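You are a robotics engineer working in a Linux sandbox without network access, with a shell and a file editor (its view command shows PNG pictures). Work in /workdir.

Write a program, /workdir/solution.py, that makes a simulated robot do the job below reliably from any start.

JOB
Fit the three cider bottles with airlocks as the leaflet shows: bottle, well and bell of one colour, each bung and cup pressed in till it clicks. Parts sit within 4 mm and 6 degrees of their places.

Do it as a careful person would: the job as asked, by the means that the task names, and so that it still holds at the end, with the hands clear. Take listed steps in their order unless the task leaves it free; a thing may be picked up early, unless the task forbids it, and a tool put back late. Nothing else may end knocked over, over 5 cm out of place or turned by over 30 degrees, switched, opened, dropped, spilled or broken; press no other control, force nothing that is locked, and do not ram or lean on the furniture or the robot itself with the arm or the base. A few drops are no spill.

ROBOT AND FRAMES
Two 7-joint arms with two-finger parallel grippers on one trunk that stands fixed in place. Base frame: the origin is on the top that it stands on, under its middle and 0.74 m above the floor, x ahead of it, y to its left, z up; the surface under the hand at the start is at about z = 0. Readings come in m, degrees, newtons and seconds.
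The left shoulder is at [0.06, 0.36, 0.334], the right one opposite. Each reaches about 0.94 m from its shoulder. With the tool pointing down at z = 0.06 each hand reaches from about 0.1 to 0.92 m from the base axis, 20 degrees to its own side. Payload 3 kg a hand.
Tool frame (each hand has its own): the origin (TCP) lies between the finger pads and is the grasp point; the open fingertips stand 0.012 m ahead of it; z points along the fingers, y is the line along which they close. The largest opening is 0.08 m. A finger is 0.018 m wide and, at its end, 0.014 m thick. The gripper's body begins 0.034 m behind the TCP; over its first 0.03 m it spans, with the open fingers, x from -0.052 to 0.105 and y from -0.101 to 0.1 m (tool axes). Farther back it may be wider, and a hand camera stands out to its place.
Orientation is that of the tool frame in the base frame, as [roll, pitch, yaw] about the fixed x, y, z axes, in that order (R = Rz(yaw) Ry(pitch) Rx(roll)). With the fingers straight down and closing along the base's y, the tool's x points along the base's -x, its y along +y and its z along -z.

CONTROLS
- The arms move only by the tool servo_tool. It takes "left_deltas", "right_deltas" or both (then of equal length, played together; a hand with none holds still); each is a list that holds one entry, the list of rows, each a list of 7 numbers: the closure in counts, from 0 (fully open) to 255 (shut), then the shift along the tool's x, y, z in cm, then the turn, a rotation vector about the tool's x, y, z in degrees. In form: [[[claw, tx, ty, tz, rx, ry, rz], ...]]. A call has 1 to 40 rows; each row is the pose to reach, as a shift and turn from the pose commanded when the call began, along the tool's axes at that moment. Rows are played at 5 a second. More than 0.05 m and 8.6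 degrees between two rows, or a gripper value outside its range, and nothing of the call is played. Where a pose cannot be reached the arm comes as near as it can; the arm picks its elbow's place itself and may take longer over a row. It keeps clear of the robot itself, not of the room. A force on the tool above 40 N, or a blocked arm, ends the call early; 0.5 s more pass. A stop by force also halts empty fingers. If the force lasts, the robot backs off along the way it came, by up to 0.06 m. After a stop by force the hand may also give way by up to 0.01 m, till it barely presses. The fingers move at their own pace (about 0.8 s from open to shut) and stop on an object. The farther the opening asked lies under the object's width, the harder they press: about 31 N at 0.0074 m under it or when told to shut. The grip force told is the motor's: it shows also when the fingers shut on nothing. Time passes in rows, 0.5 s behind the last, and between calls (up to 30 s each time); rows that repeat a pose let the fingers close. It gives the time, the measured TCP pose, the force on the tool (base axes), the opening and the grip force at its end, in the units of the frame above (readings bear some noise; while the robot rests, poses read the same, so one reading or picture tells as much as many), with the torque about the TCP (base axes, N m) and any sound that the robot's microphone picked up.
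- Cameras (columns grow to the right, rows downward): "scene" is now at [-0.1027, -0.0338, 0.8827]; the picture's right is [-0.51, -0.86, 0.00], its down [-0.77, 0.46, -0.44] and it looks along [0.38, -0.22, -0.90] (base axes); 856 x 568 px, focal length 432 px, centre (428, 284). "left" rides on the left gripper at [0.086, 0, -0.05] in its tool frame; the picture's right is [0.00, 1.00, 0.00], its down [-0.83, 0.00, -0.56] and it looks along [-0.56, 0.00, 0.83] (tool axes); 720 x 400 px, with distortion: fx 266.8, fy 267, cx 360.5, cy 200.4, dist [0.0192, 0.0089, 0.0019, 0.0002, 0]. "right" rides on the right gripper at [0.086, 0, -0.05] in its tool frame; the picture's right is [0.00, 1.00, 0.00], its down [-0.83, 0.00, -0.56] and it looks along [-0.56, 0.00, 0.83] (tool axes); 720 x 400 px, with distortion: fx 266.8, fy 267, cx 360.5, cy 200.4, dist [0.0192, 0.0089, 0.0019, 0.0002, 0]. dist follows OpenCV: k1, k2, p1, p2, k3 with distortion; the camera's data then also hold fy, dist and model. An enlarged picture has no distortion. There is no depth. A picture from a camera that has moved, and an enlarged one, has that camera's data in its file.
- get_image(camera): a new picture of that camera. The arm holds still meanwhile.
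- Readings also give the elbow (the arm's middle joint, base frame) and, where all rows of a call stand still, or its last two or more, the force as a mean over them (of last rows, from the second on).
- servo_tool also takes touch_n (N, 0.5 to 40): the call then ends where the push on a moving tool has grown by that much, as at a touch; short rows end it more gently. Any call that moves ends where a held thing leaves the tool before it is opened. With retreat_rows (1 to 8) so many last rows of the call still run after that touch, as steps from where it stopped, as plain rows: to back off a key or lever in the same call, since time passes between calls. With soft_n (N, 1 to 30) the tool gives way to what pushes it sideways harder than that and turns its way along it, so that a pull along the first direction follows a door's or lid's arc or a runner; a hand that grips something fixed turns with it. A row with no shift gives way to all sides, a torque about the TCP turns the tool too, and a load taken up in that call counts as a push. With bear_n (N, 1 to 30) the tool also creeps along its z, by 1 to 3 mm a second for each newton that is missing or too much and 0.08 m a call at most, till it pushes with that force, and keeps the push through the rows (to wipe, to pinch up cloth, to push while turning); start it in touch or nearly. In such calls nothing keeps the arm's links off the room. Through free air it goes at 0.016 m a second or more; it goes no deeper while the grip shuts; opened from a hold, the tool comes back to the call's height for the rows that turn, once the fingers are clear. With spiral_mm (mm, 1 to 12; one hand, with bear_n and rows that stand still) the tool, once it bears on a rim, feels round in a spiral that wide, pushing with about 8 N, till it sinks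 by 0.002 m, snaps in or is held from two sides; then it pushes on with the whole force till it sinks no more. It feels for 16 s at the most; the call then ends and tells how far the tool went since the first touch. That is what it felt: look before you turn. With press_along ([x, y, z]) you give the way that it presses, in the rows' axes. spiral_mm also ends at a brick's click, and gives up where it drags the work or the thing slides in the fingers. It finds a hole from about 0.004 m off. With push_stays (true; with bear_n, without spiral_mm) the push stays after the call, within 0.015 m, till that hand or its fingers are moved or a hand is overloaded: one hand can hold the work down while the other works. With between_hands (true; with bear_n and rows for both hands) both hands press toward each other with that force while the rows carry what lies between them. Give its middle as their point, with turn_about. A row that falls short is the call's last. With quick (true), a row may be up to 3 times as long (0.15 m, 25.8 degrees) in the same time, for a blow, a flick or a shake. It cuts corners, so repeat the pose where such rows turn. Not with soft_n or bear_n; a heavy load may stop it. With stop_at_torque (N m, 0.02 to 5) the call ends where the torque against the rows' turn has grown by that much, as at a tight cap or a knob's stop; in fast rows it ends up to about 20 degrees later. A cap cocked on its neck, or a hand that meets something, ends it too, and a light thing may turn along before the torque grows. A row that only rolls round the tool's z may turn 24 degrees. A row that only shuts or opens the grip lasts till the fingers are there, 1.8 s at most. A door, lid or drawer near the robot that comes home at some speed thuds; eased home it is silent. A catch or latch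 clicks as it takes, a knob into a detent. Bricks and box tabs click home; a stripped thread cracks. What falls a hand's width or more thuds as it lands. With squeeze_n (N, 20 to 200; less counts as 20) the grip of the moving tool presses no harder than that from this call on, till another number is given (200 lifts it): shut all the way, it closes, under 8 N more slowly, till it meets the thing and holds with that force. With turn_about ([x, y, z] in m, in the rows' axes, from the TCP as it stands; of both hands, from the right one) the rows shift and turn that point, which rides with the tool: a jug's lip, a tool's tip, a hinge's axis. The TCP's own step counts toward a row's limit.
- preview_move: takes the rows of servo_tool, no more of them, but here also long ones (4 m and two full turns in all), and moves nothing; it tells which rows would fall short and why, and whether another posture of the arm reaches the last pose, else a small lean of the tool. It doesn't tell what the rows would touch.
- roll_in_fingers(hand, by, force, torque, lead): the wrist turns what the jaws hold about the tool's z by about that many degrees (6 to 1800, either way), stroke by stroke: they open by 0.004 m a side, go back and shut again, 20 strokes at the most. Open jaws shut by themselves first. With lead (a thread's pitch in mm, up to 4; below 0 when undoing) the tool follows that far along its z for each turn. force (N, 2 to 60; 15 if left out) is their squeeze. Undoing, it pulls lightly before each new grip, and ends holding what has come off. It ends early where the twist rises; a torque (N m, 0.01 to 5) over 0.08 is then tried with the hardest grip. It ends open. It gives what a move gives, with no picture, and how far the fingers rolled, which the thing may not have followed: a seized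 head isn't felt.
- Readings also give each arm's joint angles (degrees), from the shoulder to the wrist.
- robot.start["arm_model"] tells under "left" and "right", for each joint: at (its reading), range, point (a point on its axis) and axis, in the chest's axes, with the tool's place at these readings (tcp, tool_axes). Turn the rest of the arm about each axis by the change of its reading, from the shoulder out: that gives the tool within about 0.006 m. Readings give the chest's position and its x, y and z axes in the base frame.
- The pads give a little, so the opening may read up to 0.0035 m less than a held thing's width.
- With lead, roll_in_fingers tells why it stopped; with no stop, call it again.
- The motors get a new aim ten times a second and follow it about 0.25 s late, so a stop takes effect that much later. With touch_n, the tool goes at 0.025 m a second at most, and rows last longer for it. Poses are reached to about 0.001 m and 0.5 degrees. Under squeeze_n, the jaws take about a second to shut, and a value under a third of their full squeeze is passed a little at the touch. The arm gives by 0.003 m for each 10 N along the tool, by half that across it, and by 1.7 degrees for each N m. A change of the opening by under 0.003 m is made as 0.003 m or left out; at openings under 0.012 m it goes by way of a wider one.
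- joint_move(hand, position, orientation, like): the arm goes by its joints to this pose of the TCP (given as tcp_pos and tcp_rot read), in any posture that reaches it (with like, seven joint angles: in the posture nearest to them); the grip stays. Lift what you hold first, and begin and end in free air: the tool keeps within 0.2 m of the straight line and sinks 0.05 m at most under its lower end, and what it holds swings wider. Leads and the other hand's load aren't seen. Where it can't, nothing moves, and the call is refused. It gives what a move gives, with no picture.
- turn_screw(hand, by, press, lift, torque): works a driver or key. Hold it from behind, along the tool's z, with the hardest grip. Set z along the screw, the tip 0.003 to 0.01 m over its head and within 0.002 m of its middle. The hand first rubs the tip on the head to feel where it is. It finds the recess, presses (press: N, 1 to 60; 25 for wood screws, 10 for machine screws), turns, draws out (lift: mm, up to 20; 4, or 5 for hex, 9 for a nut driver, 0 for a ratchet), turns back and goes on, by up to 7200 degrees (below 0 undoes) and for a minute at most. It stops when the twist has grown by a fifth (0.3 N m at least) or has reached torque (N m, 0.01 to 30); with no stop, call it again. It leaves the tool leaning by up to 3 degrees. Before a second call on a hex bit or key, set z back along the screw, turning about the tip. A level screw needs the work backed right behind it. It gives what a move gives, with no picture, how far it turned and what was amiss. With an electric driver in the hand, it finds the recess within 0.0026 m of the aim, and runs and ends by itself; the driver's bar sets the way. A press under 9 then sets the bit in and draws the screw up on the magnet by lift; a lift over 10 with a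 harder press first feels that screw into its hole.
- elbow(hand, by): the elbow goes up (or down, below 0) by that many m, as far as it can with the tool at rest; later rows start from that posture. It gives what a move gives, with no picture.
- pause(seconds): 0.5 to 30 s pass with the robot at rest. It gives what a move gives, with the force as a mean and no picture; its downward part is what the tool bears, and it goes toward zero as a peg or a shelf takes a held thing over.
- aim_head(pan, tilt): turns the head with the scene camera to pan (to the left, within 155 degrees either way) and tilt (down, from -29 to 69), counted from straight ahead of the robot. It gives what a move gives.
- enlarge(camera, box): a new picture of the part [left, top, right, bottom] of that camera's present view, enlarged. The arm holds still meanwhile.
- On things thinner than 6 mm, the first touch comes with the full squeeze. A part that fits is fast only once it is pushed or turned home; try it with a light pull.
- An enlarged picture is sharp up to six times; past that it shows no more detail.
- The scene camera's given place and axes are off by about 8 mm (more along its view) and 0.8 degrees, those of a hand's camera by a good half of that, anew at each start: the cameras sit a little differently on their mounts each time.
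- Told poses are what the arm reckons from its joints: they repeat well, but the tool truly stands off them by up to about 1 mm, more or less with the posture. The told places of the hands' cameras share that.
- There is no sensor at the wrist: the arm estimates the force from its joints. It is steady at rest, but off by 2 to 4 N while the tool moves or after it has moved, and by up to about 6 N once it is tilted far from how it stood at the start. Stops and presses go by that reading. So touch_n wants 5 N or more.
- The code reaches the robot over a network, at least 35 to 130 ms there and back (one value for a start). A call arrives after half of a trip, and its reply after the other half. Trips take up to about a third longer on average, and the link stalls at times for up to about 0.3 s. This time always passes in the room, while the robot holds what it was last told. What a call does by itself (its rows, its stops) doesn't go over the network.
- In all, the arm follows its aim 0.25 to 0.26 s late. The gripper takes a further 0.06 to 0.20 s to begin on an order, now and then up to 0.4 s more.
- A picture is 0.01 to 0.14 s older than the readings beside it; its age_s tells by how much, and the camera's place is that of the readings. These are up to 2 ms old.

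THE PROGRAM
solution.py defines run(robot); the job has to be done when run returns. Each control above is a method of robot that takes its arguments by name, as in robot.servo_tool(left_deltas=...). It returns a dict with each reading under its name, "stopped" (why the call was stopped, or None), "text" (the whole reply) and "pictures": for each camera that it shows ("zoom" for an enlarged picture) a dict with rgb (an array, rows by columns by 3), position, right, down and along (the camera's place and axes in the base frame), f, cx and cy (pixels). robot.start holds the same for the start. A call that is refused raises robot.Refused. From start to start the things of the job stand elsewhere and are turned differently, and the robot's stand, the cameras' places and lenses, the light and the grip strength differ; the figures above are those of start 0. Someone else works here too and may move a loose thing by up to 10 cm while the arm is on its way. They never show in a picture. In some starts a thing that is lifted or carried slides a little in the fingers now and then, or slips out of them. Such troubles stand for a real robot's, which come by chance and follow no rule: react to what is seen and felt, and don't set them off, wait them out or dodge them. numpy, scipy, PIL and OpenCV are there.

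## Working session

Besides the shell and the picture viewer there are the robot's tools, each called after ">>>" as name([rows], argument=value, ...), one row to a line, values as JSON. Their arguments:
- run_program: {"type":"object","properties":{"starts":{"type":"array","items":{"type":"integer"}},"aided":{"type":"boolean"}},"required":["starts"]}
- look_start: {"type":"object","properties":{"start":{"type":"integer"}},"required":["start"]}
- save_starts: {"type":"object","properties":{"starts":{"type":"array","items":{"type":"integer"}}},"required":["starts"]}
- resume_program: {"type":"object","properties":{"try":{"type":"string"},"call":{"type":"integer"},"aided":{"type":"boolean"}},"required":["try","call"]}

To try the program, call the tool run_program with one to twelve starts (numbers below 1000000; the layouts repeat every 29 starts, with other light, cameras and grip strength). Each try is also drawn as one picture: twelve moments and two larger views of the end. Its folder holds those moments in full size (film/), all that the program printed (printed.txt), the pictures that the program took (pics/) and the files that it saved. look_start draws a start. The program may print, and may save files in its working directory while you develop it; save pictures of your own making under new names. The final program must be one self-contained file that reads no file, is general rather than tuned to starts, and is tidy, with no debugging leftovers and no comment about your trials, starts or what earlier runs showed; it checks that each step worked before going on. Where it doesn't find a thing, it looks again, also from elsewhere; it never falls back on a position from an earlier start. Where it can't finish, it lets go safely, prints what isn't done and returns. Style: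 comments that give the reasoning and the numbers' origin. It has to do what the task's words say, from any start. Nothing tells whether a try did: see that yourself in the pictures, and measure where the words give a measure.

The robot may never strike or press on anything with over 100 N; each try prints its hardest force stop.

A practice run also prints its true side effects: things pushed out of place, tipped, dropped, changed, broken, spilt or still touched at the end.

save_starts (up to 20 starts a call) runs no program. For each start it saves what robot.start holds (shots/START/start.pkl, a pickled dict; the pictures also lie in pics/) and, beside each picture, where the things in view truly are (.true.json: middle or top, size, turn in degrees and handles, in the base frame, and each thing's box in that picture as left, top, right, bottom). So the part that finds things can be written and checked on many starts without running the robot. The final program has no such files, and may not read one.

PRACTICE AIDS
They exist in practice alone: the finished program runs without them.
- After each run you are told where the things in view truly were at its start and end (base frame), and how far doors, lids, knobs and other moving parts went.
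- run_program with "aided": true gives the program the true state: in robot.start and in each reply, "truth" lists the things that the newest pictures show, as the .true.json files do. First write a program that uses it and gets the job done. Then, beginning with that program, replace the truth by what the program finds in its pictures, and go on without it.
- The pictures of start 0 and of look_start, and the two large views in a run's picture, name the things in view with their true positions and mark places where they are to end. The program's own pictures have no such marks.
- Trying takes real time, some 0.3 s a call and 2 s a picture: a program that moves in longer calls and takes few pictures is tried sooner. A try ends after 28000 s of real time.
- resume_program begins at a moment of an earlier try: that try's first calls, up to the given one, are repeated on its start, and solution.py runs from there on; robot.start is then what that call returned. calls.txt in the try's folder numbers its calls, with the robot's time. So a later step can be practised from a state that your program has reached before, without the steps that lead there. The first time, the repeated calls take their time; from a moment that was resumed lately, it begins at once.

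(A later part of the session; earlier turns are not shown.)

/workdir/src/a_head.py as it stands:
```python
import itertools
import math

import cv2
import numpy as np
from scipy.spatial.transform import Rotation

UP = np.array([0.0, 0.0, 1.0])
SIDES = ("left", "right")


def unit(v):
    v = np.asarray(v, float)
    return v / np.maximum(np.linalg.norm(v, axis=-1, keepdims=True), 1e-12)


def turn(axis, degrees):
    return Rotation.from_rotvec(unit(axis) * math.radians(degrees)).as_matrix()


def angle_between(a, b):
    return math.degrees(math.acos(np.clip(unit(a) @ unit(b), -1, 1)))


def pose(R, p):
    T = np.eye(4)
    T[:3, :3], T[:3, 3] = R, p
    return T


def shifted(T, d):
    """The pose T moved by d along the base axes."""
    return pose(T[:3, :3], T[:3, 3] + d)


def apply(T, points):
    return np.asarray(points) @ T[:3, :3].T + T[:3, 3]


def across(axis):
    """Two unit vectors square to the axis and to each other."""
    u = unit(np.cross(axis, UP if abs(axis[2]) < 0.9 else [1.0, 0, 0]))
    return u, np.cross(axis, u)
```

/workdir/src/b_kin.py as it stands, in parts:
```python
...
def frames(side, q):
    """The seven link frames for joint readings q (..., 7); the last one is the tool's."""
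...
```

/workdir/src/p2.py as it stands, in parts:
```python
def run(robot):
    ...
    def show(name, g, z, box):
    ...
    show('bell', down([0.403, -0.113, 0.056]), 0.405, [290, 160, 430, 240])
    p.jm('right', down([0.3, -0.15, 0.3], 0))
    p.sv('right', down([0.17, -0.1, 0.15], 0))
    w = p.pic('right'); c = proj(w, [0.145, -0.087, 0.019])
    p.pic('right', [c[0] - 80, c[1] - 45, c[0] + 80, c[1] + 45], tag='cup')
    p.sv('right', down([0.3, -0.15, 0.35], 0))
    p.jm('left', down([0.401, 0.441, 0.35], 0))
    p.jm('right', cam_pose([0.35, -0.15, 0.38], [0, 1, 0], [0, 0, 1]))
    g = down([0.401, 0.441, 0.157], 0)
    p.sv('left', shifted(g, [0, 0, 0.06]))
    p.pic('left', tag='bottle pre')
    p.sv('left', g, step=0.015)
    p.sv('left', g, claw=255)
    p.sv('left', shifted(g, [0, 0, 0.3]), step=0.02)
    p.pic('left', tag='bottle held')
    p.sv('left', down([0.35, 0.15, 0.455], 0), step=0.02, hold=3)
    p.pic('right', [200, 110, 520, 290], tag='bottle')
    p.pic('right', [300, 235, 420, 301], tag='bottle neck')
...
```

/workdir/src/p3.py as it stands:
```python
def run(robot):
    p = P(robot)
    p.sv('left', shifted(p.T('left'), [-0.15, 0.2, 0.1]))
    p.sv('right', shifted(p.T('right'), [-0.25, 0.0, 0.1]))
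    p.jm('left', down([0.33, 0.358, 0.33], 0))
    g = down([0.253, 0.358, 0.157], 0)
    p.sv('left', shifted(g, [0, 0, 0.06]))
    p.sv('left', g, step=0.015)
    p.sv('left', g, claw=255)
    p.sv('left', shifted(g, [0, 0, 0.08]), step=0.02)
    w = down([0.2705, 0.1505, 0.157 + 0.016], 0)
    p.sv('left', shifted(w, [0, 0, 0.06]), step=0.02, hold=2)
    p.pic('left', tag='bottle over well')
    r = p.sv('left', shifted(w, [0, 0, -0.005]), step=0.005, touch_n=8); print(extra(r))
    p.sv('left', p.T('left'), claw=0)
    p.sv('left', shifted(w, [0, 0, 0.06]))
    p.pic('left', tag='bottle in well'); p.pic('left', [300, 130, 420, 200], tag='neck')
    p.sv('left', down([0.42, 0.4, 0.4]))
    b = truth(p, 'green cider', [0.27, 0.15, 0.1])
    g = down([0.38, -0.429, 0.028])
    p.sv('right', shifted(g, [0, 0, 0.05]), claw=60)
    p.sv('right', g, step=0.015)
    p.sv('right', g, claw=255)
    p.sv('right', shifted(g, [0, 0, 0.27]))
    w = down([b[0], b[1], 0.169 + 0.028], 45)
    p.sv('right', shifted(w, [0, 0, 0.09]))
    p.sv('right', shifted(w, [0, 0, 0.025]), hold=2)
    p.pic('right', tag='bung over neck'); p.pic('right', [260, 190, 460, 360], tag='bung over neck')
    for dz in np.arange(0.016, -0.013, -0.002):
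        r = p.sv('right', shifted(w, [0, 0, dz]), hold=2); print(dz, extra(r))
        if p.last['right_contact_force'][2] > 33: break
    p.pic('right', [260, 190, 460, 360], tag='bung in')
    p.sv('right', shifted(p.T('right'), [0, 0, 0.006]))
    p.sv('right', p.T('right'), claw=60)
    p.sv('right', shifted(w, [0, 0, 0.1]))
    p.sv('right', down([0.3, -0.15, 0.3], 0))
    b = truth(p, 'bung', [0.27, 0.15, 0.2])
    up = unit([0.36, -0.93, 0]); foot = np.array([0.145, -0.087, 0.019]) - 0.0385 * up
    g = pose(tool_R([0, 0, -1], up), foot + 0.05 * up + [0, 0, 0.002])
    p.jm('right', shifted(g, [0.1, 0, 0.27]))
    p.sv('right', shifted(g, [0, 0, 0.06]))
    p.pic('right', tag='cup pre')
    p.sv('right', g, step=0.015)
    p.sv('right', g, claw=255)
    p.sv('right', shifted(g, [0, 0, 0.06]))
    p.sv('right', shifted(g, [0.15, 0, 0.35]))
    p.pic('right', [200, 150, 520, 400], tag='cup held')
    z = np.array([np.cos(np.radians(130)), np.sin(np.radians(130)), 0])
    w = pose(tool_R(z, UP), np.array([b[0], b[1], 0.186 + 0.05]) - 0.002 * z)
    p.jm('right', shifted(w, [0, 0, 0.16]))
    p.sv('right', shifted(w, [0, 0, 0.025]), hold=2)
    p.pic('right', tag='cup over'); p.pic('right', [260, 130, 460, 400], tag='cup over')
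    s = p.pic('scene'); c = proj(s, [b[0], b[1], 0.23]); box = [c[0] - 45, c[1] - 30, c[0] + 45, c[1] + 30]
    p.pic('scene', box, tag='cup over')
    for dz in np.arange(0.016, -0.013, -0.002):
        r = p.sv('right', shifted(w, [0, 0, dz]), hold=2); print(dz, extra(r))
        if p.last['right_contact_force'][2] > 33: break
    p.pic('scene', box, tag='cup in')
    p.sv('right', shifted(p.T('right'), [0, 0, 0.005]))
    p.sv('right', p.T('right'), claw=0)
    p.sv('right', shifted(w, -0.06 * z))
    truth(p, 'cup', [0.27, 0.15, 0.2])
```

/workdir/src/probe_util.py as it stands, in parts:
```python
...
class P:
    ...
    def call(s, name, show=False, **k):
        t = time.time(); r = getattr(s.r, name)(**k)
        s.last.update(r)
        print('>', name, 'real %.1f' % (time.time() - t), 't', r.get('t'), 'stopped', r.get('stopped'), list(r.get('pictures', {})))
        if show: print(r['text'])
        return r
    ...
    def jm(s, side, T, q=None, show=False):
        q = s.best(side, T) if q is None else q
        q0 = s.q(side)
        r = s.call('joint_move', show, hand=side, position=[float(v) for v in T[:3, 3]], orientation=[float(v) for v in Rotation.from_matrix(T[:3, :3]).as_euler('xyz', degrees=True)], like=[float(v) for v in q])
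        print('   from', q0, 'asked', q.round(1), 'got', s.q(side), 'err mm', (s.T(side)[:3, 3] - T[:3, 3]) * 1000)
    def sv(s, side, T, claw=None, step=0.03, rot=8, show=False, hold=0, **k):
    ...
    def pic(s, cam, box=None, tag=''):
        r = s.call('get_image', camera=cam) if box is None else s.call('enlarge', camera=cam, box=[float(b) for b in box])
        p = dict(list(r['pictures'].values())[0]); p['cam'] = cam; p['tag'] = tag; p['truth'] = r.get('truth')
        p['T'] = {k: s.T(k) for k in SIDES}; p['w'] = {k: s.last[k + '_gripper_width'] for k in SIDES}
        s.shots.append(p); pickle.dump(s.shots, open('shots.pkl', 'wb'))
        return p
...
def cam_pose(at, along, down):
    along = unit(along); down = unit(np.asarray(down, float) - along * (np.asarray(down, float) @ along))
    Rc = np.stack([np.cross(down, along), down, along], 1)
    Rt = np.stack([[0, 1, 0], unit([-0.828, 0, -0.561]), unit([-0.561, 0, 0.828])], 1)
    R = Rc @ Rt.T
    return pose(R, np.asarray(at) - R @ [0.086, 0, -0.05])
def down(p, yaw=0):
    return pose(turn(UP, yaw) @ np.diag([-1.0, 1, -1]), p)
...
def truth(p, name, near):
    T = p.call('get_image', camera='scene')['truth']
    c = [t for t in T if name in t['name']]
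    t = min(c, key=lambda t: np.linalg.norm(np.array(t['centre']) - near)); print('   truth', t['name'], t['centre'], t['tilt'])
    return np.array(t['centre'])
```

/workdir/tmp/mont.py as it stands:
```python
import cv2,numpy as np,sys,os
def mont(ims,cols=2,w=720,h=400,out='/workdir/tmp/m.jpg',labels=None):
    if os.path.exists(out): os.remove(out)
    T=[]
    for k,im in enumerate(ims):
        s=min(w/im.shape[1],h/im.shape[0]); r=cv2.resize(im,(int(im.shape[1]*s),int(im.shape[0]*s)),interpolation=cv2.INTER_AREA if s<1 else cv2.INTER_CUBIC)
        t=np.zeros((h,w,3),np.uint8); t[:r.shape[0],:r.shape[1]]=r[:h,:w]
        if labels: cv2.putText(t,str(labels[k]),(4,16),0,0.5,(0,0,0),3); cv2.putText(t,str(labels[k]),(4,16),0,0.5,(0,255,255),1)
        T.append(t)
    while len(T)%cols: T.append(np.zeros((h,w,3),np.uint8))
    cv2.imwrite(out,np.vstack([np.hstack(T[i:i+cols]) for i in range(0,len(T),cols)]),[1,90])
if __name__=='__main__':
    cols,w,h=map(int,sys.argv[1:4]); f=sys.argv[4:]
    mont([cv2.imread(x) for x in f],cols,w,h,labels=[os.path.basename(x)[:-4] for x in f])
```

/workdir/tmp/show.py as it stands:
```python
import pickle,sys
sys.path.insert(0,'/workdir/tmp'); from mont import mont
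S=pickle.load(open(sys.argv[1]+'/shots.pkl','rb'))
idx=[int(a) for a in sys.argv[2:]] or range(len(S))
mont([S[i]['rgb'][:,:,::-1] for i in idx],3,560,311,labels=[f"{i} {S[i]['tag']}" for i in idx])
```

```bash
cd /workdir && cat > src/p4.py <<'E'
def run(robot):
    p = P(robot)
    truth(p, 'bung', [0.38, -0.429, 0.016])
    g = down([0.38, -0.429, 0.028])
    for dz in (0.25, 0.15, 0.1, 0.05):
        p.sv('right', shifted(g, [0, 0, dz]), claw=60)
        T = p.pic('right', tag=str(dz))['truth']; print([(t['centre'], t['tilt']) for t in T if 'bung' in t['name']])
E
cat src/a_head.py src/b_kin.py src/probe_util.py src/p4.py > solution.py
```

```text
(no output)
```

>>> resume_program(try="runs/008_start1", call=16, aided=true)

```text
start 1: the program ran to its end; ended at 30 s after 9 calls; force stops 0; side effects: none; picture: runs/010_start1/film.png
truly, at the start (base frame, m): green cider bottle middle [0.253, 0.358, 0.084], turned -2.0 degrees; green airlock bell middle [0.403, -0.113, 0.028], turned 174.0 degrees; yellow cider bottle middle [0.401, 0.441, 0.084], turned -63.0 degrees; yellow airlock bell middle [0.265, -0.06, 0.044], turned 130.0 degrees; red cider bottle middle [0.138, 0.183, 0.084], turned 158.0 degrees; red airlock bell middle [0.177, -0.172, 0.028], turned 123.0 degrees; rubber bung middle [0.38, -0.429, 0.016], turned 34.0 degrees; airlock cup middle [0.407, 0.157, 0.019], turned -153.0 degrees; rubber bung middle [0.34, 0.01, 0.016], turned -51.0 degrees; airlock cup middle [0.145, -0.087, 0.019], turned 111.0 degrees; rubber bung middle [0.174, -0.336, 0.016], turned -19.0 degrees; airlock cup middle [0.163, -0.267, 0.019], turned -106.0 degrees; leaflet middle [0.602, 0.102, 0.133], turned -101.0 degrees
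truly, at the end (base frame, m): green cider bottle middle [0.253, 0.358, 0.084], turned -2.0 degrees; green airlock bell middle [0.403, -0.113, 0.028], turned 174.0 degrees; yellow cider bottle middle [0.401, 0.441, 0.084], turned -63.0 degrees; yellow airlock bell middle [0.265, -0.06, 0.044], turned 130.0 degrees; red cider bottle middle [0.138, 0.183, 0.084], turned 158.0 degrees; red airlock bell middle [0.177, -0.172, 0.028], turned 123.0 degrees; rubber bung middle [0.474, -0.43, 0.017], turned 14.0 degrees; airlock cup middle [0.407, 0.157, 0.019], turned -153.0 degrees; rubber bung middle [0.34, 0.01, 0.016], turned -51.0 degrees; airlock cup middle [0.145, -0.087, 0.019], turned 111.0 degrees; rubber bung middle [0.174, -0.336, 0.016], turned -19.0 degrees; airlock cup middle [0.163, -0.267, 0.019], turned -106.0 degrees; airlock board middle [0.32, -0.265, 0.016], turned -90.0 degrees
> get_image real 0.8 t None stopped None ['scene']
   truth rubber bung [0.38, -0.429, 0.016] 0
> servo_tool real 1.2 t 25.7 stopped None []
   q [ -5.4 -37.   -7.1 161.5  -5.1  55.4  -8.2] p [ 0.3798 -0.4294  0.2785] err mm [-0.2 -0.4  0.5] F [0.3, 0.3, 0.6] w 0.0611 0.2
> get_image real 0.7 t None stopped None ['right']
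[([0.38, -0.429, 0.016], 0), ([0.34, 0.01, 0.016], 3), ([0.174, -0.336, 0.016], 0)]
> servo_tool real 0.8 t 27.2 stopped None []
   q [ -5.2 -22.4  -8.3 168.3  -5.6  34.   -8.2] p [ 0.3799 -0.4285  0.1777] err mm [-0.1  0.5 -0.3] F [1.2, -0.4, -1.7] w 0.0611 0.1
> get_image real 0.8 t None stopped None ['right']
[([0.38, -0.429, 0.016], 0), ([0.34, 0.01, 0.016], 3), ([0.174, -0.336, 0.016], 0)]
> servo_tool real 0.6 t 28.3 stopped None []
   q [ -4.4 -11.4  -9.2 169.1  -4.7  22.3  -9. ] p [ 0.3801 -0.4298  0.128 ] err mm [ 0.1 -0.8  0. ] F [-0.4, 0.8, 0.1] w 0.0611 0.1
> get_image real 0.7 t None stopped None ['right']
[([0.38, -0.429, 0.016], 0), ([0.34, 0.01, 0.016], 3), ([0.174, -0.336, 0.016], 0)]
> servo_tool real 0.8 t 29.4 stopped None []
   q [ -2.3   1.4  -9.4 168.3   1.4  10.3 -13.2] p [ 0.3802 -0.4289  0.0777] err mm [ 0.2  0.1 -0.3] F [0.2, 0.2, 0.6] w 0.0611 0.0
> get_image real 0.9 t None stopped None ['right']
[([0.443, -0.429, 0.021], 92), ([0.34, 0.01, 0.016], 3), ([0.174, -0.336, 0.016], 0)]
```

```bash
cd /workdir && python3 - <<'E'
s=open('src/p3.py').read()
s=s.replace("p.jm('left', down([0.33, 0.358, 0.33], 0))\n    g = down([0.253, 0.358, 0.157], 0)","g = down([0.401, 0.441, 0.157], 0)\n    p.sv('left', shifted(g, [0, 0, 0.15]))")
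s=s.replace("w = down([0.2705, 0.1505, 0.157 + 0.016], 0)","p.sv('left', shifted(g, [0, 0, 0.2]), step=0.02)\n    w = down([0.271, 0.0505, 0.157 + 0.016], 0)\n    p.sv('left', shifted(w, [0, 0, 0.2]), step=0.02)")
s=s.replace("p.sv('left', down([0.42, 0.4, 0.4]))","p.sv('left', down([0.42, 0.6, 0.4]))")
s=s.replace("b = truth(p, 'green cider', [0.27, 0.15, 0.1])\n    g = down([0.38, -0.429, 0.028])\n    p.sv('right', shifted(g, [0, 0, 0.05]), claw=60)",
"""b = truth(p, 'yellow cider', [0.27, 0.15, 0.1])
    g = down([0.38, -0.429, 0.028])
    p.sv('right', shifted(g, [0, 0, 0.04]), claw=60, hold=5)
    c = truth(p, 'bung', [0.38, -0.429, 0.016])
    if c[0] > 0.39:
        p.sv('right', shifted(g, [0, 0, 0.3]))
        g = down([0.34, 0.01, 0.028], 180 - 5)
        p.jm('right', shifted(g, [0, 0, 0.3]))
        p.sv('right', shifted(g, [0, 0, 0.04]))""")
s=s.replace("w = down([b[0], b[1], 0.169 + 0.028], 45)\n    p.sv('right', shifted(w, [0, 0, 0.09]))","w = down([b[0], b[1], 0.169 + 0.028], 45)\n    p.jm('right', shifted(w, [0, 0, 0.1]))")
s=s.replace("b = truth(p, 'bung', [0.27, 0.15, 0.2])","b = truth(p, 'bung', [0.27, 0.05, 0.2])").replace("truth(p, 'cup', [0.27, 0.15, 0.2])","truth(p, 'cup', [0.27, 0.05, 0.2])").replace('np.radians(130)','np.radians(110)')
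open('src/p3.py','w').write(s)
E
cat src/a_head.py src/b_kin.py src/probe_util.py src/p3.py > solution.py
```

```text
(no output)
```

>>> run_program(starts=[1], aided=true)

```text
start 1: the program ran to its end; ended at 108 s after 78 calls; force stops 0; side effects: none; picture: runs/011_start1/film.png
truly, at the start (base frame, m): green cider bottle middle [0.253, 0.358, 0.084], turned -2.0 degrees; green airlock bell middle [0.403, -0.113, 0.028], turned 174.0 degrees; yellow cider bottle middle [0.401, 0.441, 0.084], turned -63.0 degrees; yellow airlock bell middle [0.265, -0.06, 0.044], turned 130.0 degrees; red cider bottle middle [0.138, 0.183, 0.084], turned 158.0 degrees; red airlock bell middle [0.177, -0.172, 0.028], turned 123.0 degrees; rubber bung middle [0.38, -0.429, 0.016], turned 34.0 degrees; airlock cup middle [0.407, 0.157, 0.019], turned -153.0 degrees; rubber bung middle [0.34, 0.01, 0.016], turned -51.0 degrees; airlock cup middle [0.145, -0.087, 0.019], turned 111.0 degrees; rubber bung middle [0.174, -0.336, 0.016], turned -19.0 degrees; airlock cup middle [0.163, -0.267, 0.019], turned -106.0 degrees; leaflet middle [0.602, 0.102, 0.133], turned -101.0 degrees
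truly, at the end (base frame, m): green cider bottle middle [0.253, 0.358, 0.084], turned -2.0 degrees; green airlock bell middle [0.403, -0.113, 0.028], turned 174.0 degrees; yellow cider bottle middle [0.269, 0.051, 0.1], turned -64.0 degrees; yellow airlock bell middle [0.265, -0.06, 0.044], turned 130.0 degrees; red cider bottle middle [0.138, 0.183, 0.084], turned 158.0 degrees; red airlock bell middle [0.177, -0.172, 0.028], turned 123.0 degrees; rubber bung middle [0.269, 0.051, 0.185], turned 76.0 degrees; airlock cup middle [0.407, 0.157, 0.019], turned -153.0 degrees; rubber bung middle [0.34, 0.01, 0.016], turned -51.0 degrees; airlock cup middle [0.269, 0.051, 0.225], turned -70.0 degrees; rubber bung middle [0.174, -0.336, 0.016], turned -19.0 degrees; airlock cup middle [0.163, -0.267, 0.019], turned -106.0 degrees; airlock board middle [0.32, -0.265, 0.016], turned -90.0 degrees; leaflet middle [0.602, 0.102, 0.133], turned -101.0 degrees
] w 0.037 30.0
0.008 []
> servo_tool real 2.0 t 95.2 stopped None []
   q [ 31.5   2.9   7.6 154.2 107.1  82.3  21.7] p [0.2699 0.0492 0.2416] err mm [ 0.216   0.0794 -0.4   ] F [3.2, -2.1, 0.4] w 0.037 29.9
0.006 []
> servo_tool real 2.0 t 96.4 stopped None []
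   q [ 31.6   3.    7.6 154.4 107.7  82.2  21.3] p [0.2696 0.0492 0.24  ] err mm [-0.084   0.0794  0.    ] F [2.5, 0.2, -1.3] w 0.037 30.1
0.004 []
> servo_tool real 2.1 t 97.5 stopped None []
   q [ 31.5   3.7   7.6 154.3 107.7  82.8  20.7] p [0.2695 0.0493 0.2379] err mm [-0.184   0.1794 -0.1   ] F [2.2, -1.1, 0.2] w 0.037 30.0
0.002 []
> servo_tool real 2.3 t 98.7 stopped None []
   q [ 31.5   3.6   7.6 154.2 107.6  82.4  21. ] p [0.2697 0.0495 0.2376] err mm [0.016  0.3794 1.6   ] F [3.5, -0.6, 7.2] w 0.037 30.2
0.0 []
> servo_tool real 2.4 t 99.9 stopped None []
   q [ 31.4   3.8   7.6 154.2 107.5  82.7  20.8] p [0.27   0.0494 0.2374] err mm [0.316  0.2794 3.4   ] F [2.7, -0.3, 16.5] w 0.037 29.9
-0.0020000000000000018 []
> servo_tool real 2.3 t 101.1 stopped None []
   q [ 31.3   4.4   7.5 154.1 107.6  83.2  20.1] p [0.2701 0.0491 0.2356] err mm [ 0.416  -0.0206  3.6   ] F [1.5, -3.7, 25.9] w 0.037 29.9
-0.004 ['heard: snap']
> servo_tool real 1.6 t 102.2 stopped None []
   q [ 31.3   5.4   7.5 153.8 107.5  83.1  19.8] p [0.2699 0.0493 0.2301] err mm [0.216  0.1794 0.1   ] F [-0.4, -3.0, 27.7] w 0.037 30.1
-0.005999999999999998 []
> servo_tool real 1.7 t 103.4 stopped None []
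   q [ 31.4   5.6   7.6 153.7 107.4  82.9  19.5] p [0.2698 0.0495 0.2281] err mm [0.116  0.3794 0.1   ] F [-0.2, -2.7, 26.6] w 0.037 30.0
-0.008 []
> servo_tool real 1.9 t 104.6 stopped None []
   q [ 31.3   5.7   7.6 153.6 107.3  82.9  19.5] p [0.2699 0.0496 0.2281] err mm [0.216  0.4794 2.1   ] F [-1.0, -4.4, 33.8] w 0.037 30.2
-0.010000000000000002 []
> enlarge real 0.9 t None stopped None ['zoom']
> servo_tool real 1.4 t 105.5 stopped None []
   q [ 31.3   5.6   7.6 153.7 107.4  82.9  19.5] p [0.2699 0.0495 0.2281] err mm [ 0.  -0.1 -5. ] F [0.7, -1.6, 18.7] w 0.037 29.5
> servo_tool real 2.1 t 107.1 stopped None []
   q [ 31.3   5.7   7.6 153.7 107.4  82.9  19.5] p [0.2699 0.0495 0.2281] err mm [0. 0. 0.] F [1.5, -0.6, -0.8] w 0.0799 0.0
> servo_tool real 0.8 t 108.2 stopped None []
   q [ 25.8   2.3   2.7 157.   97.6  86.   20.8] p [ 0.289  -0.0091  0.2308] err mm [-1.2052 -1.8391 -5.2   ] F [0.8, 2.6, -0.7] w 0.0799 0.1
> get_image real 0.8 t None stopped None ['scene']
   truth airlock cup [0.269, 0.051, 0.225] 0
```

```bash
cd /workdir; grep -v "^>" runs/011_start1/printed.txt | sed -e 's/q \[[^]]*\] //' | paste -sd' ' | sed 's/    p /\np /g' | sed -n 7,50p | cut -c1-200; python3 tmp/show.py runs/011_start1
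```

```text
p [0.4007 0.4412 0.2365] err mm [-0.3  0.2 -0.5] F [0.7, -0.5, -4.7] w 0.0289 29.5
p [0.4022 0.441  0.3575] err mm [1.2 0.  0.5] F [0.4, 0.7, -6.6] w 0.0289 29.8
p [0.2704 0.05   0.3724] err mm [-0.6 -0.5 -0.6] F [2.0, 0.8, -5.3] w 0.0289 30.1
p [0.2714 0.0506 0.2327] err mm [ 0.4  0.1 -0.3] F [0.0, -0.4, -3.6] w 0.0289 30.0
p [0.2707 0.0509 0.1732] err mm [-0.3  0.4  5.2] F [2.4, -0.7, -5.1] w 0.0285 30.0 ["stopped in row 13 (left hand): the force on the tool changed by as much as was asked; the commanded pose now lies o
p [0.2716 0.0503 0.1737] err mm [ 0.9 -0.6  0.5] F [0.7, -1.5, -0.6] w 0.0799 0.1
p [0.27   0.051  0.2335] err mm [-1.   0.5  0.5] F [2.2, -1.1, -1.2] w 0.0799 0.0
p [0.4217 0.5994 0.4005] err mm [ 1.7 -0.6  0.5] F [2.3, -2.1, -2.0] w 0.0799 0.0    truth yellow cider bottle [0.269, 0.05, 0.1] 0
p [ 0.3795 -0.429   0.0683] err mm [-0.5  0.   0.3] F [0.4, -0.8, 1.4] w 0.0611 0.0    truth rubber bung [0.38, -0.429, 0.016] 0
p [ 0.381  -0.4285  0.0276] err mm [ 1.   0.5 -0.4] F [0.6, 0.9, 1.2] w 0.0611 0.0
p [ 0.3792 -0.4299  0.0283] err mm [-0.8 -0.9  0.3] F [2.3, 1.7, -0.2] w 0.0241 30.1
p [ 0.3796 -0.4286  0.298 ] err mm [-0.4  0.4 -0. ] F [1.8, 0.0, -2.0] w 0.0241 30.4    from [ -3.9 -38.9  -8.1 159.6  -5.9  59.3  -7.1] asked [ 31.3 -14.6  30.8 138.    9.1  55.   11. ] got [ 32.3 -1
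p [0.2692 0.05   0.2214] err mm [ 0.2  0.  -0.6] F [0.3, 1.2, -1.8] w 0.0241 29.7
p [0.2682 0.0502 0.2136] err mm [-0.8  0.2  0.6] F [-0.5, 0.0, 0.9] w 0.0292 29.8 0.016 []
p [0.2688 0.0497 0.21  ] err mm [-0.2 -0.3 -1. ] F [0.2, -0.5, 0.3] w 0.0296 30.1 0.014 []
p [0.2688 0.0506 0.2099] err mm [-0.2  0.6  0.9] F [1.4, 0.3, 0.2] w 0.0296 30.3 0.012 []
p [0.2691 0.0499 0.2076] err mm [ 0.1 -0.1  0.6] F [1.0, -0.8, 2.9] w 0.0296 29.2 0.01 []
p [0.2694 0.05   0.206 ] err mm [0.4 0.  1. ] F [-0.8, -1.8, 7.8] w 0.0296 30.2 0.008 []
p [0.2692 0.05   0.2033] err mm [0.2 0.  0.3] F [0.4, -0.8, 6.7] w 0.0296 30.0 0.006 []
p [0.2694 0.0503 0.2024] err mm [0.4 0.3 1.4] F [-0.1, -1.9, 9.9] w 0.0296 29.9 0.004 []
p [0.2692 0.0503 0.2013] err mm [0.2 0.3 2.3] F [0.6, -2.7, 14.6] w 0.0296 30.3 0.002 []
p [0.269  0.0499 0.198 ] err mm [ 0.  -0.1  1. ] F [-0.3, -3.8, 15.0] w 0.0296 30.2 0.0 ['heard: snap']
p [0.2692 0.0509 0.197 ] err mm [0.2 0.9 2. ] F [0.8, -3.6, 21.8] w 0.0296 30.5 -0.0020000000000000018 []
p [0.269  0.0507 0.1955] err mm [0.  0.7 2.5] F [-2.8, -4.2, 28.1] w 0.0296 29.8 -0.004 []
p [0.2689 0.0504 0.1955] err mm [-0.1  0.4  4.5] F [-4.2, -5.3, 38.3] w 0.0296 30.0 -0.005999999999999998 []
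p [0.2688 0.0502 0.1954] err mm [-0.1 -0.2 -6.1] F [-2.1, -1.9, 22.5] w 0.0296 30.3
p [0.2691 0.0505 0.1954] err mm [0.3 0.3 0. ] F [-0.3, 0.7, -0.2] w 0.0614 0.0
p [0.2682 0.0477 0.2873] err mm [-0.8 -2.3 -9.7] F [0.8, -1.3, -1.9] w 0.0614 0.0
p [ 0.3    -0.1499  0.3004] err mm [0.  0.1 0.4] F [0.9, 0.5, -0.4] w 0.0614 0.0    truth rubber bung [0.269, 0.051, 0.185] 0    from [ 21.8 -42.5  19.1 160.   14.4  61.8  29.4] asked [ 47.6 -39.1   6
p [ 0.1487 -0.0984  0.0806] err mm [-0.4514 -0.6755 -0.4   ] F [1.4, -0.8, 1.1] w 0.0614 0.0
p [ 0.1492 -0.0966  0.0213] err mm [0.0486 1.1245 0.3   ] F [-1.8, -1.2, -0.3] w 0.0614 0.0
p [ 0.1491 -0.098   0.0212] err mm [-0.0514 -0.2755  0.2   ] F [0.7, 0.9, -1.1] w 0.0352 30.0
p [ 0.1492 -0.0978  0.0812] err mm [ 0.0486 -0.0755  0.2   ] F [1.4, -0.9, -2.7] w 0.0352 29.6
p [0.2693 0.0495 0.2612] err mm [-0.384   0.3794  0.2   ] F [2.3, -0.1, -1.0] w 0.0366 30.3
p [0.2692 0.0485 0.2521] err mm [-0.484  -0.6206  0.1   ] F [1.8, 0.7, 1.7] w 0.037 29.4 0.016 []
p [0.2703 0.0497 0.2496] err mm [ 0.616   0.5794 -0.4   ] F [2.0, 1.7, 0.9] w 0.037 30.2 0.014 []
p [0.2692 0.0494 0.2486] err mm [-0.484   0.2794  0.6   ] F [0.9, -0.1, -0.8] w 0.037 29.8 0.012 []
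p [0.2694 0.0482 0.2455] err mm [-0.284  -0.9206 -0.5   ] F [0.3, 1.0, 0.9] w 0.037 29.9 0.01 []
p [0.2703 0.0493 0.2445] err mm [0.616  0.1794 0.5   ] F [-0.5, -2.1, -0.5] w 0.037 30.0 0.008 []
p [0.2699 0.0492 0.2416] err mm [ 0.216   0.0794 -0.4   ] F [3.2, -2.1, 0.4] w 0.037 29.9 0.006 []
p [0.2696 0.0492 0.24  ] err mm [-0.084   0.0794  0.    ] F [2.5, 0.2, -1.3] w 0.037 30.1 0.004 []
p [0.2695 0.0493 0.2379] err mm [-0.184   0.1794 -0.1   ] F [2.2, -1.1, 0.2] w 0.037 30.0 0.002 []
p [0.2697 0.0495 0.2376] err mm [0.016  0.3794 1.6   ] F [3.5, -0.6, 7.2] w 0.037 30.2 0.0 []
```

View /workdir/tmp/m.jpg

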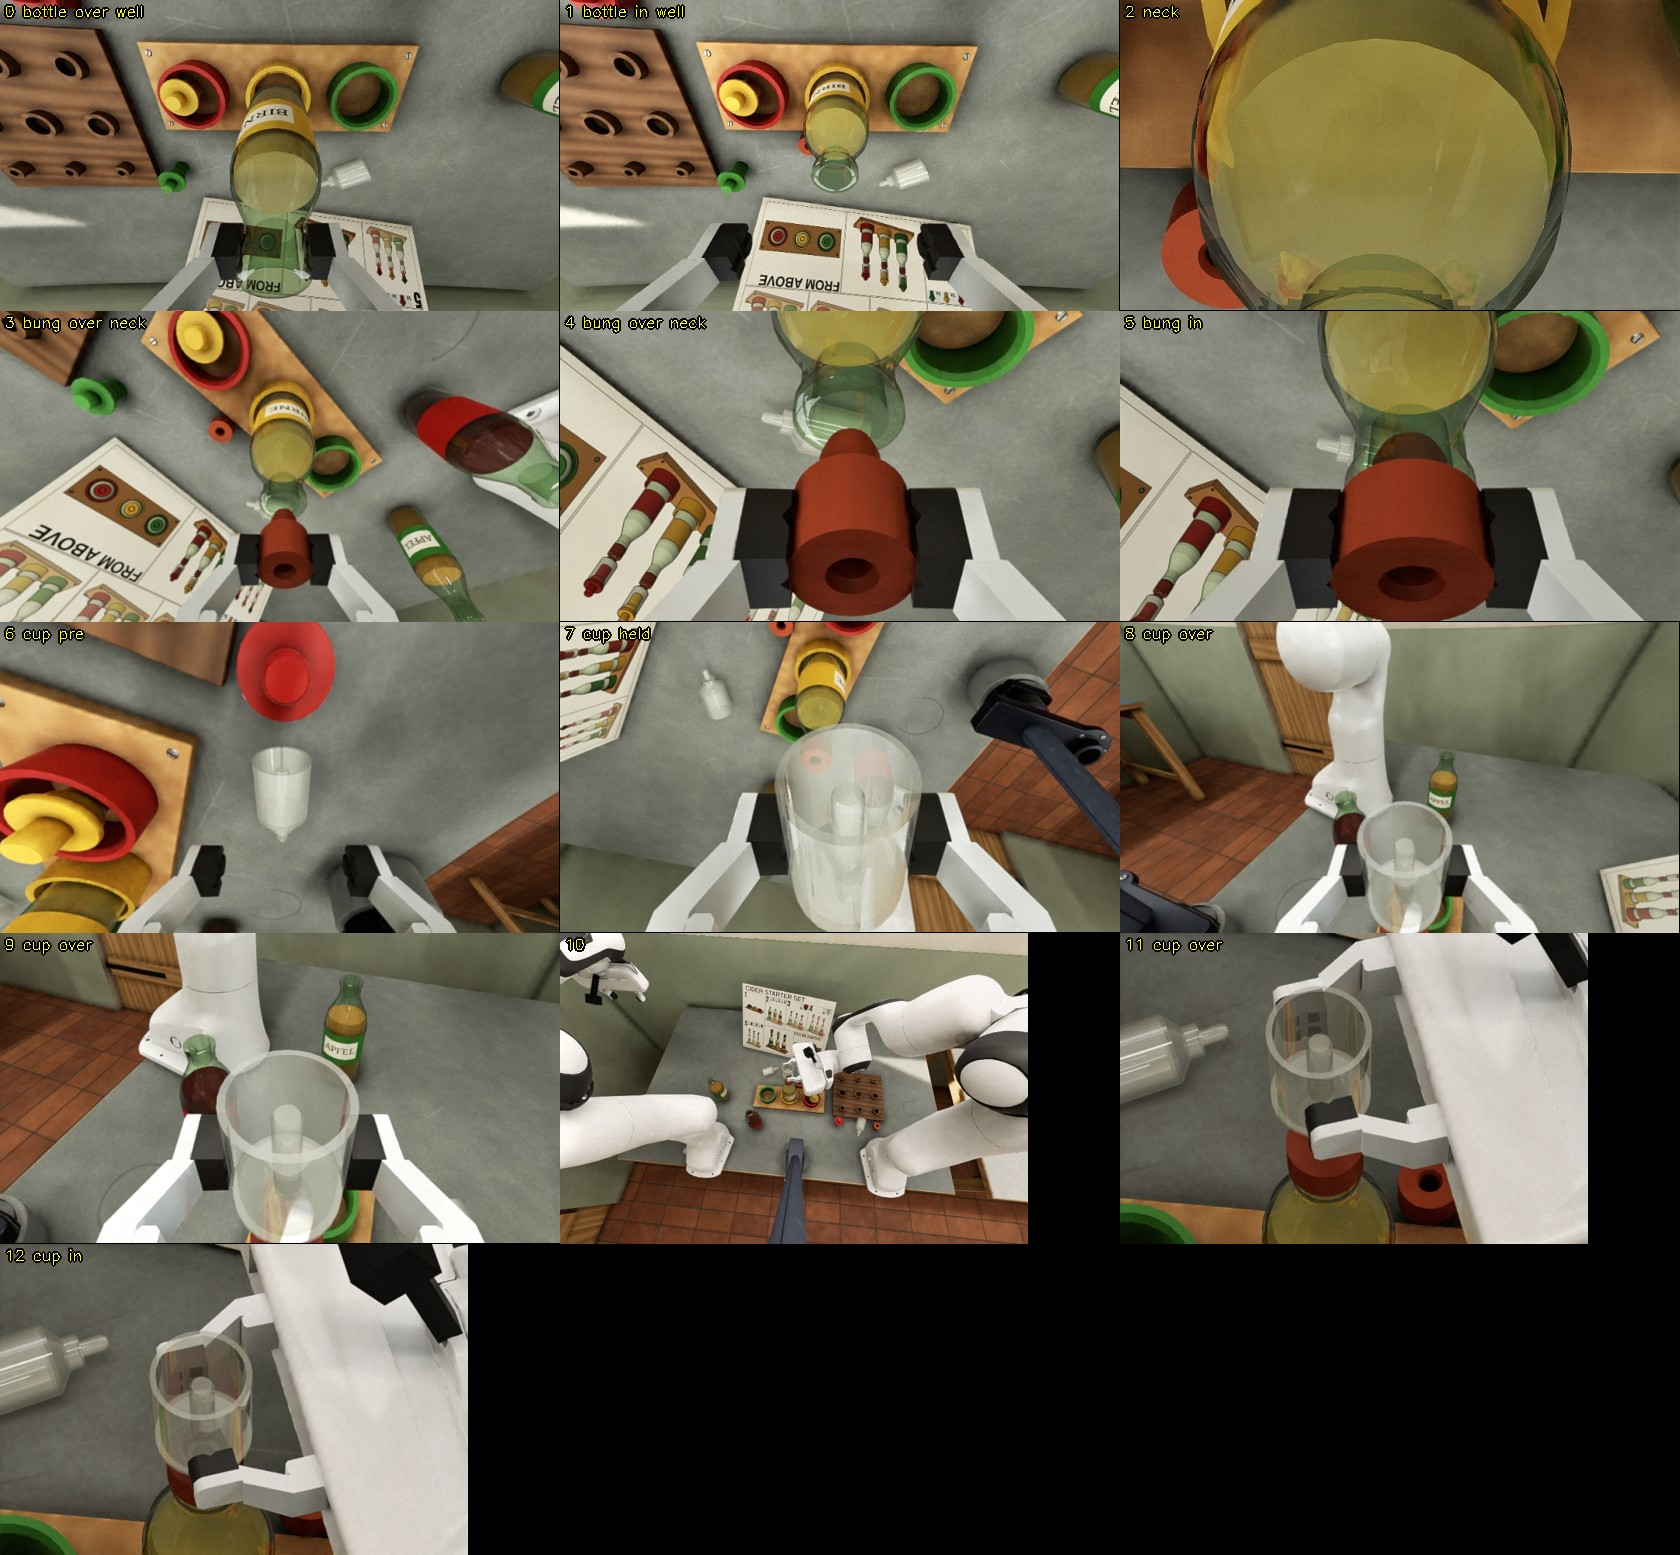

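```bash
cd /workdir
cat > src/p5.py <<'E'
def run(robot):
    p = P(robot)
    for side in SIDES:
        p.sv(side, shifted(p.T(side), [0, 0, 0.15]))
    for side in ('right', 'left'):
        q = np.array([0, -60, 0, 100, 0, 70, 0.0])
        try: p.jm(side, frames(side, q)[6], q)
        except robot.Refused as e: print('refused', e)
    p.call('aim_head', pan=0, tilt=62)
    p.pic('scene', tag='scene')
    p.call('aim_head', pan=60, tilt=35)
    p.pic('scene', tag='scene left')
    p.call('aim_head', pan=-60, tilt=35)
    p.pic('scene', tag='scene right')
    p.pic('left', tag='left parked')
    T = cam_pose([0.5, -0.3, 0.55], [-0.6, 0.4, -0.15], [0, 0, -1])
    try: p.jm('right', T)
    except robot.Refused as e: print('refused', e)
    p.pic('right', tag='post')
    p.pic('right', [0, 0, 720, 400], tag='post')
E
cat src/a_head.py src/b_kin.py src/probe_util.py src/p5.py > solution.py
```

```text
(no output)
```

>>> run_program(starts=[5,28], aided=true)

```text
start 5: the program ran to its end; ended at 23 s after 14 calls; force stops 0; side effects: none; picture: runs/012_start5/film.png
truly, at the start (base frame, m): green cider bottle middle [0.165, 0.045, 0.084], turned 23.0 degrees; green airlock bell middle [0.432, -0.464, 0.028], turned 89.0 degrees; yellow cider bottle middle [0.409, 0.005, 0.084], turned 179.0 degrees; yellow airlock bell middle [0.294, -0.513, 0.043], turned -7.0 degrees; red cider bottle middle [0.429, 0.134, 0.084], turned 31.0 degrees; red airlock bell middle [0.466, -0.668, 0.043], turned -38.0 degrees; rubber bung middle [0.35, -0.365, 0.013], turned 71.0 degrees; rubber bung middle [0.257, -0.245, 0.032], turned 41.0 degrees; airlock cup middle [0.461, -0.54, 0.034], turned 63.0 degrees; rubber bung middle [0.43, -0.366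, 0.016], turned 166.0 degrees; leaflet middle [0.62, -0.197, 0.133], turned -80.0 degrees; airlock board middle [0.357, -0.605, 0.016], turned -84.0 degrees
truly, at the end (base frame, m): green cider bottle middle [0.165, 0.045, 0.084], turned 23.0 degrees; green airlock bell middle [0.432, -0.464, 0.028], turned 89.0 degrees; yellow cider bottle middle [0.409, 0.005, 0.084], turned 179.0 degrees; yellow airlock bell middle [0.294, -0.513, 0.043], turned -7.0 degrees; red airlock bell middle [0.466, -0.668, 0.043], turned -38.0 degrees; rubber bung middle [0.35, -0.365, 0.013], turned 71.0 degrees; rubber bung middle [0.257, -0.245, 0.032], turned 41.0 degrees; airlock cup middle [0.461, -0.54, 0.034], turned 63.0 degrees; rubber bung middle [0.43, -0.366, 0.016], turned 166.0 degrees; leaflet middle [0.62, -0.197, 0.133], turned -80.0 degrees
> servo_tool real 1.3 t 1.8 stopped None []
   q [39.4 23.9  5.  64.8 -2.  91.4 43.6] p [ 0.5531 -0.0986  0.4743] err mm [-0.1 -0.2 -0.3] F [0.8, 0.9, -1.0] w 0.0799 0.1
> servo_tool real 1.0 t 3.4 stopped None []
   q [-24.5 -34.9   0.2 133.9   0.1  81.1 -24.4] p [ 0.3946 -0.5106  0.4552] err mm [-0.5 -0.3  0.4] F [2.3, -1.2, 1.2] w 0.0799 0.0
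> joint_move real 3.1 t 8.3 stopped None []
   from [-24.5 -34.9   0.2 133.9   0.1  81.1 -24.4] asked [  0. -60.   0. 100.   0.  70.   0.] got [118.5 -54.4   7.8  94.  -99.3 130.8  40.4] err mm [ 0.1681 -0.2     0.3671]
> joint_move real 2.2 t 11.5 stopped None []
   from [39.3 23.9  5.  64.8 -2.  91.4 43.6] asked [  0. -60.   0. 100.   0.  70.   0.] got [  0.1 -60.2   0.  100.3  -0.2  69.6   0.2] err mm [-0.3319  0.2     0.0671]
> aim_head real 0.8 t 12.9 stopped None []
> get_image real 1.1 t None stopped None ['scene']
> aim_head real 1.1 t 14.9 stopped None []
> get_image real 1.2 t None stopped None ['scene']
> aim_head real 1.4 t 17.5 stopped None []
> get_image real 1.0 t None stopped None ['scene']
> get_image real 1.1 t None stopped None ['left']
> joint_move real 3.2 t 22.5 stopped None []
   from [118.4 -54.5   7.8  94.1 -99.2 130.7  40.3] asked [103.1 -78.7 -85.6 120.4  34.5 102.4  93. ] got [ 126.   -20.9 -128.8  113.7   61.   142.1   60.5] err mm [ 0.3037 -0.3024  0.001 ]
> get_image real 1.1 t None stopped None ['right']
> enlarge real 0.8 t None stopped None ['zoom']

start 28: the program ran to its end; ended at 20 s after 14 calls; force stops 0; side effects: none; picture: runs/012_start28/film.png
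truly, at the start (base frame, m): green cider bottle middle [0.245, 0.643, 0.084], turned -138.0 degrees; green airlock bell middle [0.141, -0.084, 0.028], turned -100.0 degrees; yellow cider bottle middle [0.342, 0.613, 0.084], turned 33.0 degrees; yellow airlock bell middle [0.361, 0.024, 0.043], turned -113.0 degrees; red cider bottle middle [0.412, 0.464, 0.084], turned 130.0 degrees; red airlock bell middle [0.453, -0.152, 0.028], turned 33.0 degrees; rubber bung middle [0.173, -0.167, 0.016], turned 59.0 degrees; airlock cup middle [0.164, 0.128, 0.019], turned 178.0 degrees; rubber bung middle [0.37, -0.205, 0.016], turned 21.0 degrees; airlock cup middle [0.278, 0.002, 0.034], turned -18.0 degrees; rubber bung middle [0.24, -0.22, 0.016], turned 52.0 degrees; airlock cup middle [0.469, -0.085, 0.019], turned -79.0 degrees; leaflet middle [0.607, 0.199, 0.133], turned -86.0 degrees; airlock board middle [0.325, -0.051, 0.016], turned -89.0 degrees
truly, at the end (base frame, m): green cider bottle middle [0.245, 0.643, 0.084], turned -138.0 degrees; yellow cider bottle middle [0.342, 0.613, 0.084], turned 33.0 degrees; red cider bottle middle [0.412, 0.464, 0.084], turned 130.0 degrees; red airlock bell middle [0.453, -0.152, 0.028], turned 33.0 degrees; airlock cup middle [0.164, 0.128, 0.019], turned 178.0 degrees; rubber bung middle [0.37, -0.205, 0.016], turned 21.0 degrees; rubber bung middle [0.24, -0.22, 0.016], turned 52.0 degrees; airlock cup middle [0.469, -0.085, 0.019], turned -79.0 degrees
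> servo_tool real 1.1 t 1.8 stopped None []
   q [-21.4 -29.   -2.7 121.3  -1.2  87.6 -23.7] p [0.4178 0.5265 0.5104] err mm [-0.7  0.2 -0.3] F [-1.3, -0.5, -0.4] w 0.08 0.0
> servo_tool real 1.0 t 3.3 stopped None []
   q [38.6 21.5  5.7 73.8 -2.1 84.8 44.1] p [0.5507 0.0964 0.4373] err mm [-0.7  0.2 -0.4] F [1.3, -0.3, -0.7] w 0.08 0.1
> joint_move real 2.1 t 6.4 stopped None []
   from [38.6 21.5  5.7 73.8 -2.1 84.8 44.1] asked [  0. -60.   0. 100.   0.  70.   0.] got [  0.3 -60.    0.  100.   -0.2  70.1   0.2] err mm [-0.0319  0.4    -0.1329]
> joint_move real 3.2 t 11.0 stopped None []
   from [-21.4 -29.   -2.6 121.2  -1.2  87.6 -23.7] asked [  0. -60.   0. 100.   0.  70.   0.] got [-161.4  -50.9   -5.4   98.6  147.3  155.7  -21.1] err mm [ 0.3681  0.1    -0.2329]
> aim_head real 0.8 t 12.4 stopped None []
> get_image real 1.8 t None stopped None ['scene']
> aim_head real 1.0 t 14.2 stopped None []
> get_image real 1.2 t None stopped None ['scene']
> aim_head real 1.4 t 16.7 stopped None []
> get_image real 1.4 t None stopped None ['scene']
> get_image real 0.9 t None stopped None ['left']
> joint_move real 1.9 t 19.7 stopped None []
   from [  0.3 -60.    0.   99.9  -0.2  70.1   0.2] asked [-11.1  14.3   3.4 111.9  65.2 153.2  53. ] got [ -8.8  14.2   0.9 112.1  65.5 153.6  52.8] err mm [-0.1963  0.0976 -0.399 ]
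> get_image real 1.2 t None stopped None ['right']
> enlarge real 0.8 t None stopped None ['zoom']
```

```bash
cd /workdir && python3 - <<'E'
import pickle,sys
sys.path.insert(0,'/workdir/tmp'); from mont import mont
S=pickle.load(open('runs/012_start5/shots.pkl','rb'))+pickle.load(open('runs/012_start28/shots.pkl','rb'))
idx=[0,1,2,4,6,7,10,11]
mont([S[i]['rgb'][:,:,::-1] for i in idx],2,856,480,labels=[f"{i} {S[i]['tag']}" for i in idx])
for i in (0,1,5,11): print({k:v for k,v in S[i].items() if k in('position','along','f','cx','cy')},S[i]['rgb'].shape)
E
```

```text
{'position': array([-0.0908, -0.    ,  0.885 ]), 'along': array([ 4.690e-01, -4.000e-04, -8.832e-01]), 'f': 327.4, 'cx': 428.0, 'cy': 284.0} (568, 856, 3)
{'position': array([-0.1116,  0.0837,  0.9248]), 'along': array([ 0.4104,  0.7087, -0.5739]), 'f': 327.4, 'cx': 428.0, 'cy': 284.0} (568, 856, 3)
{'position': array([ 0.5011, -0.2993,  0.5503]), 'along': array([-0.8152,  0.5414, -0.206 ]), 'f': 269.5, 'cx': 360.5, 'cy': 200.4} (399, 720, 3)
{'position': array([ 0.4991, -0.3013,  0.5495]), 'along': array([-0.8128,  0.5467, -0.2015]), 'f': 269.5, 'cx': 360.5, 'cy': 200.4} (399, 720, 3)
```

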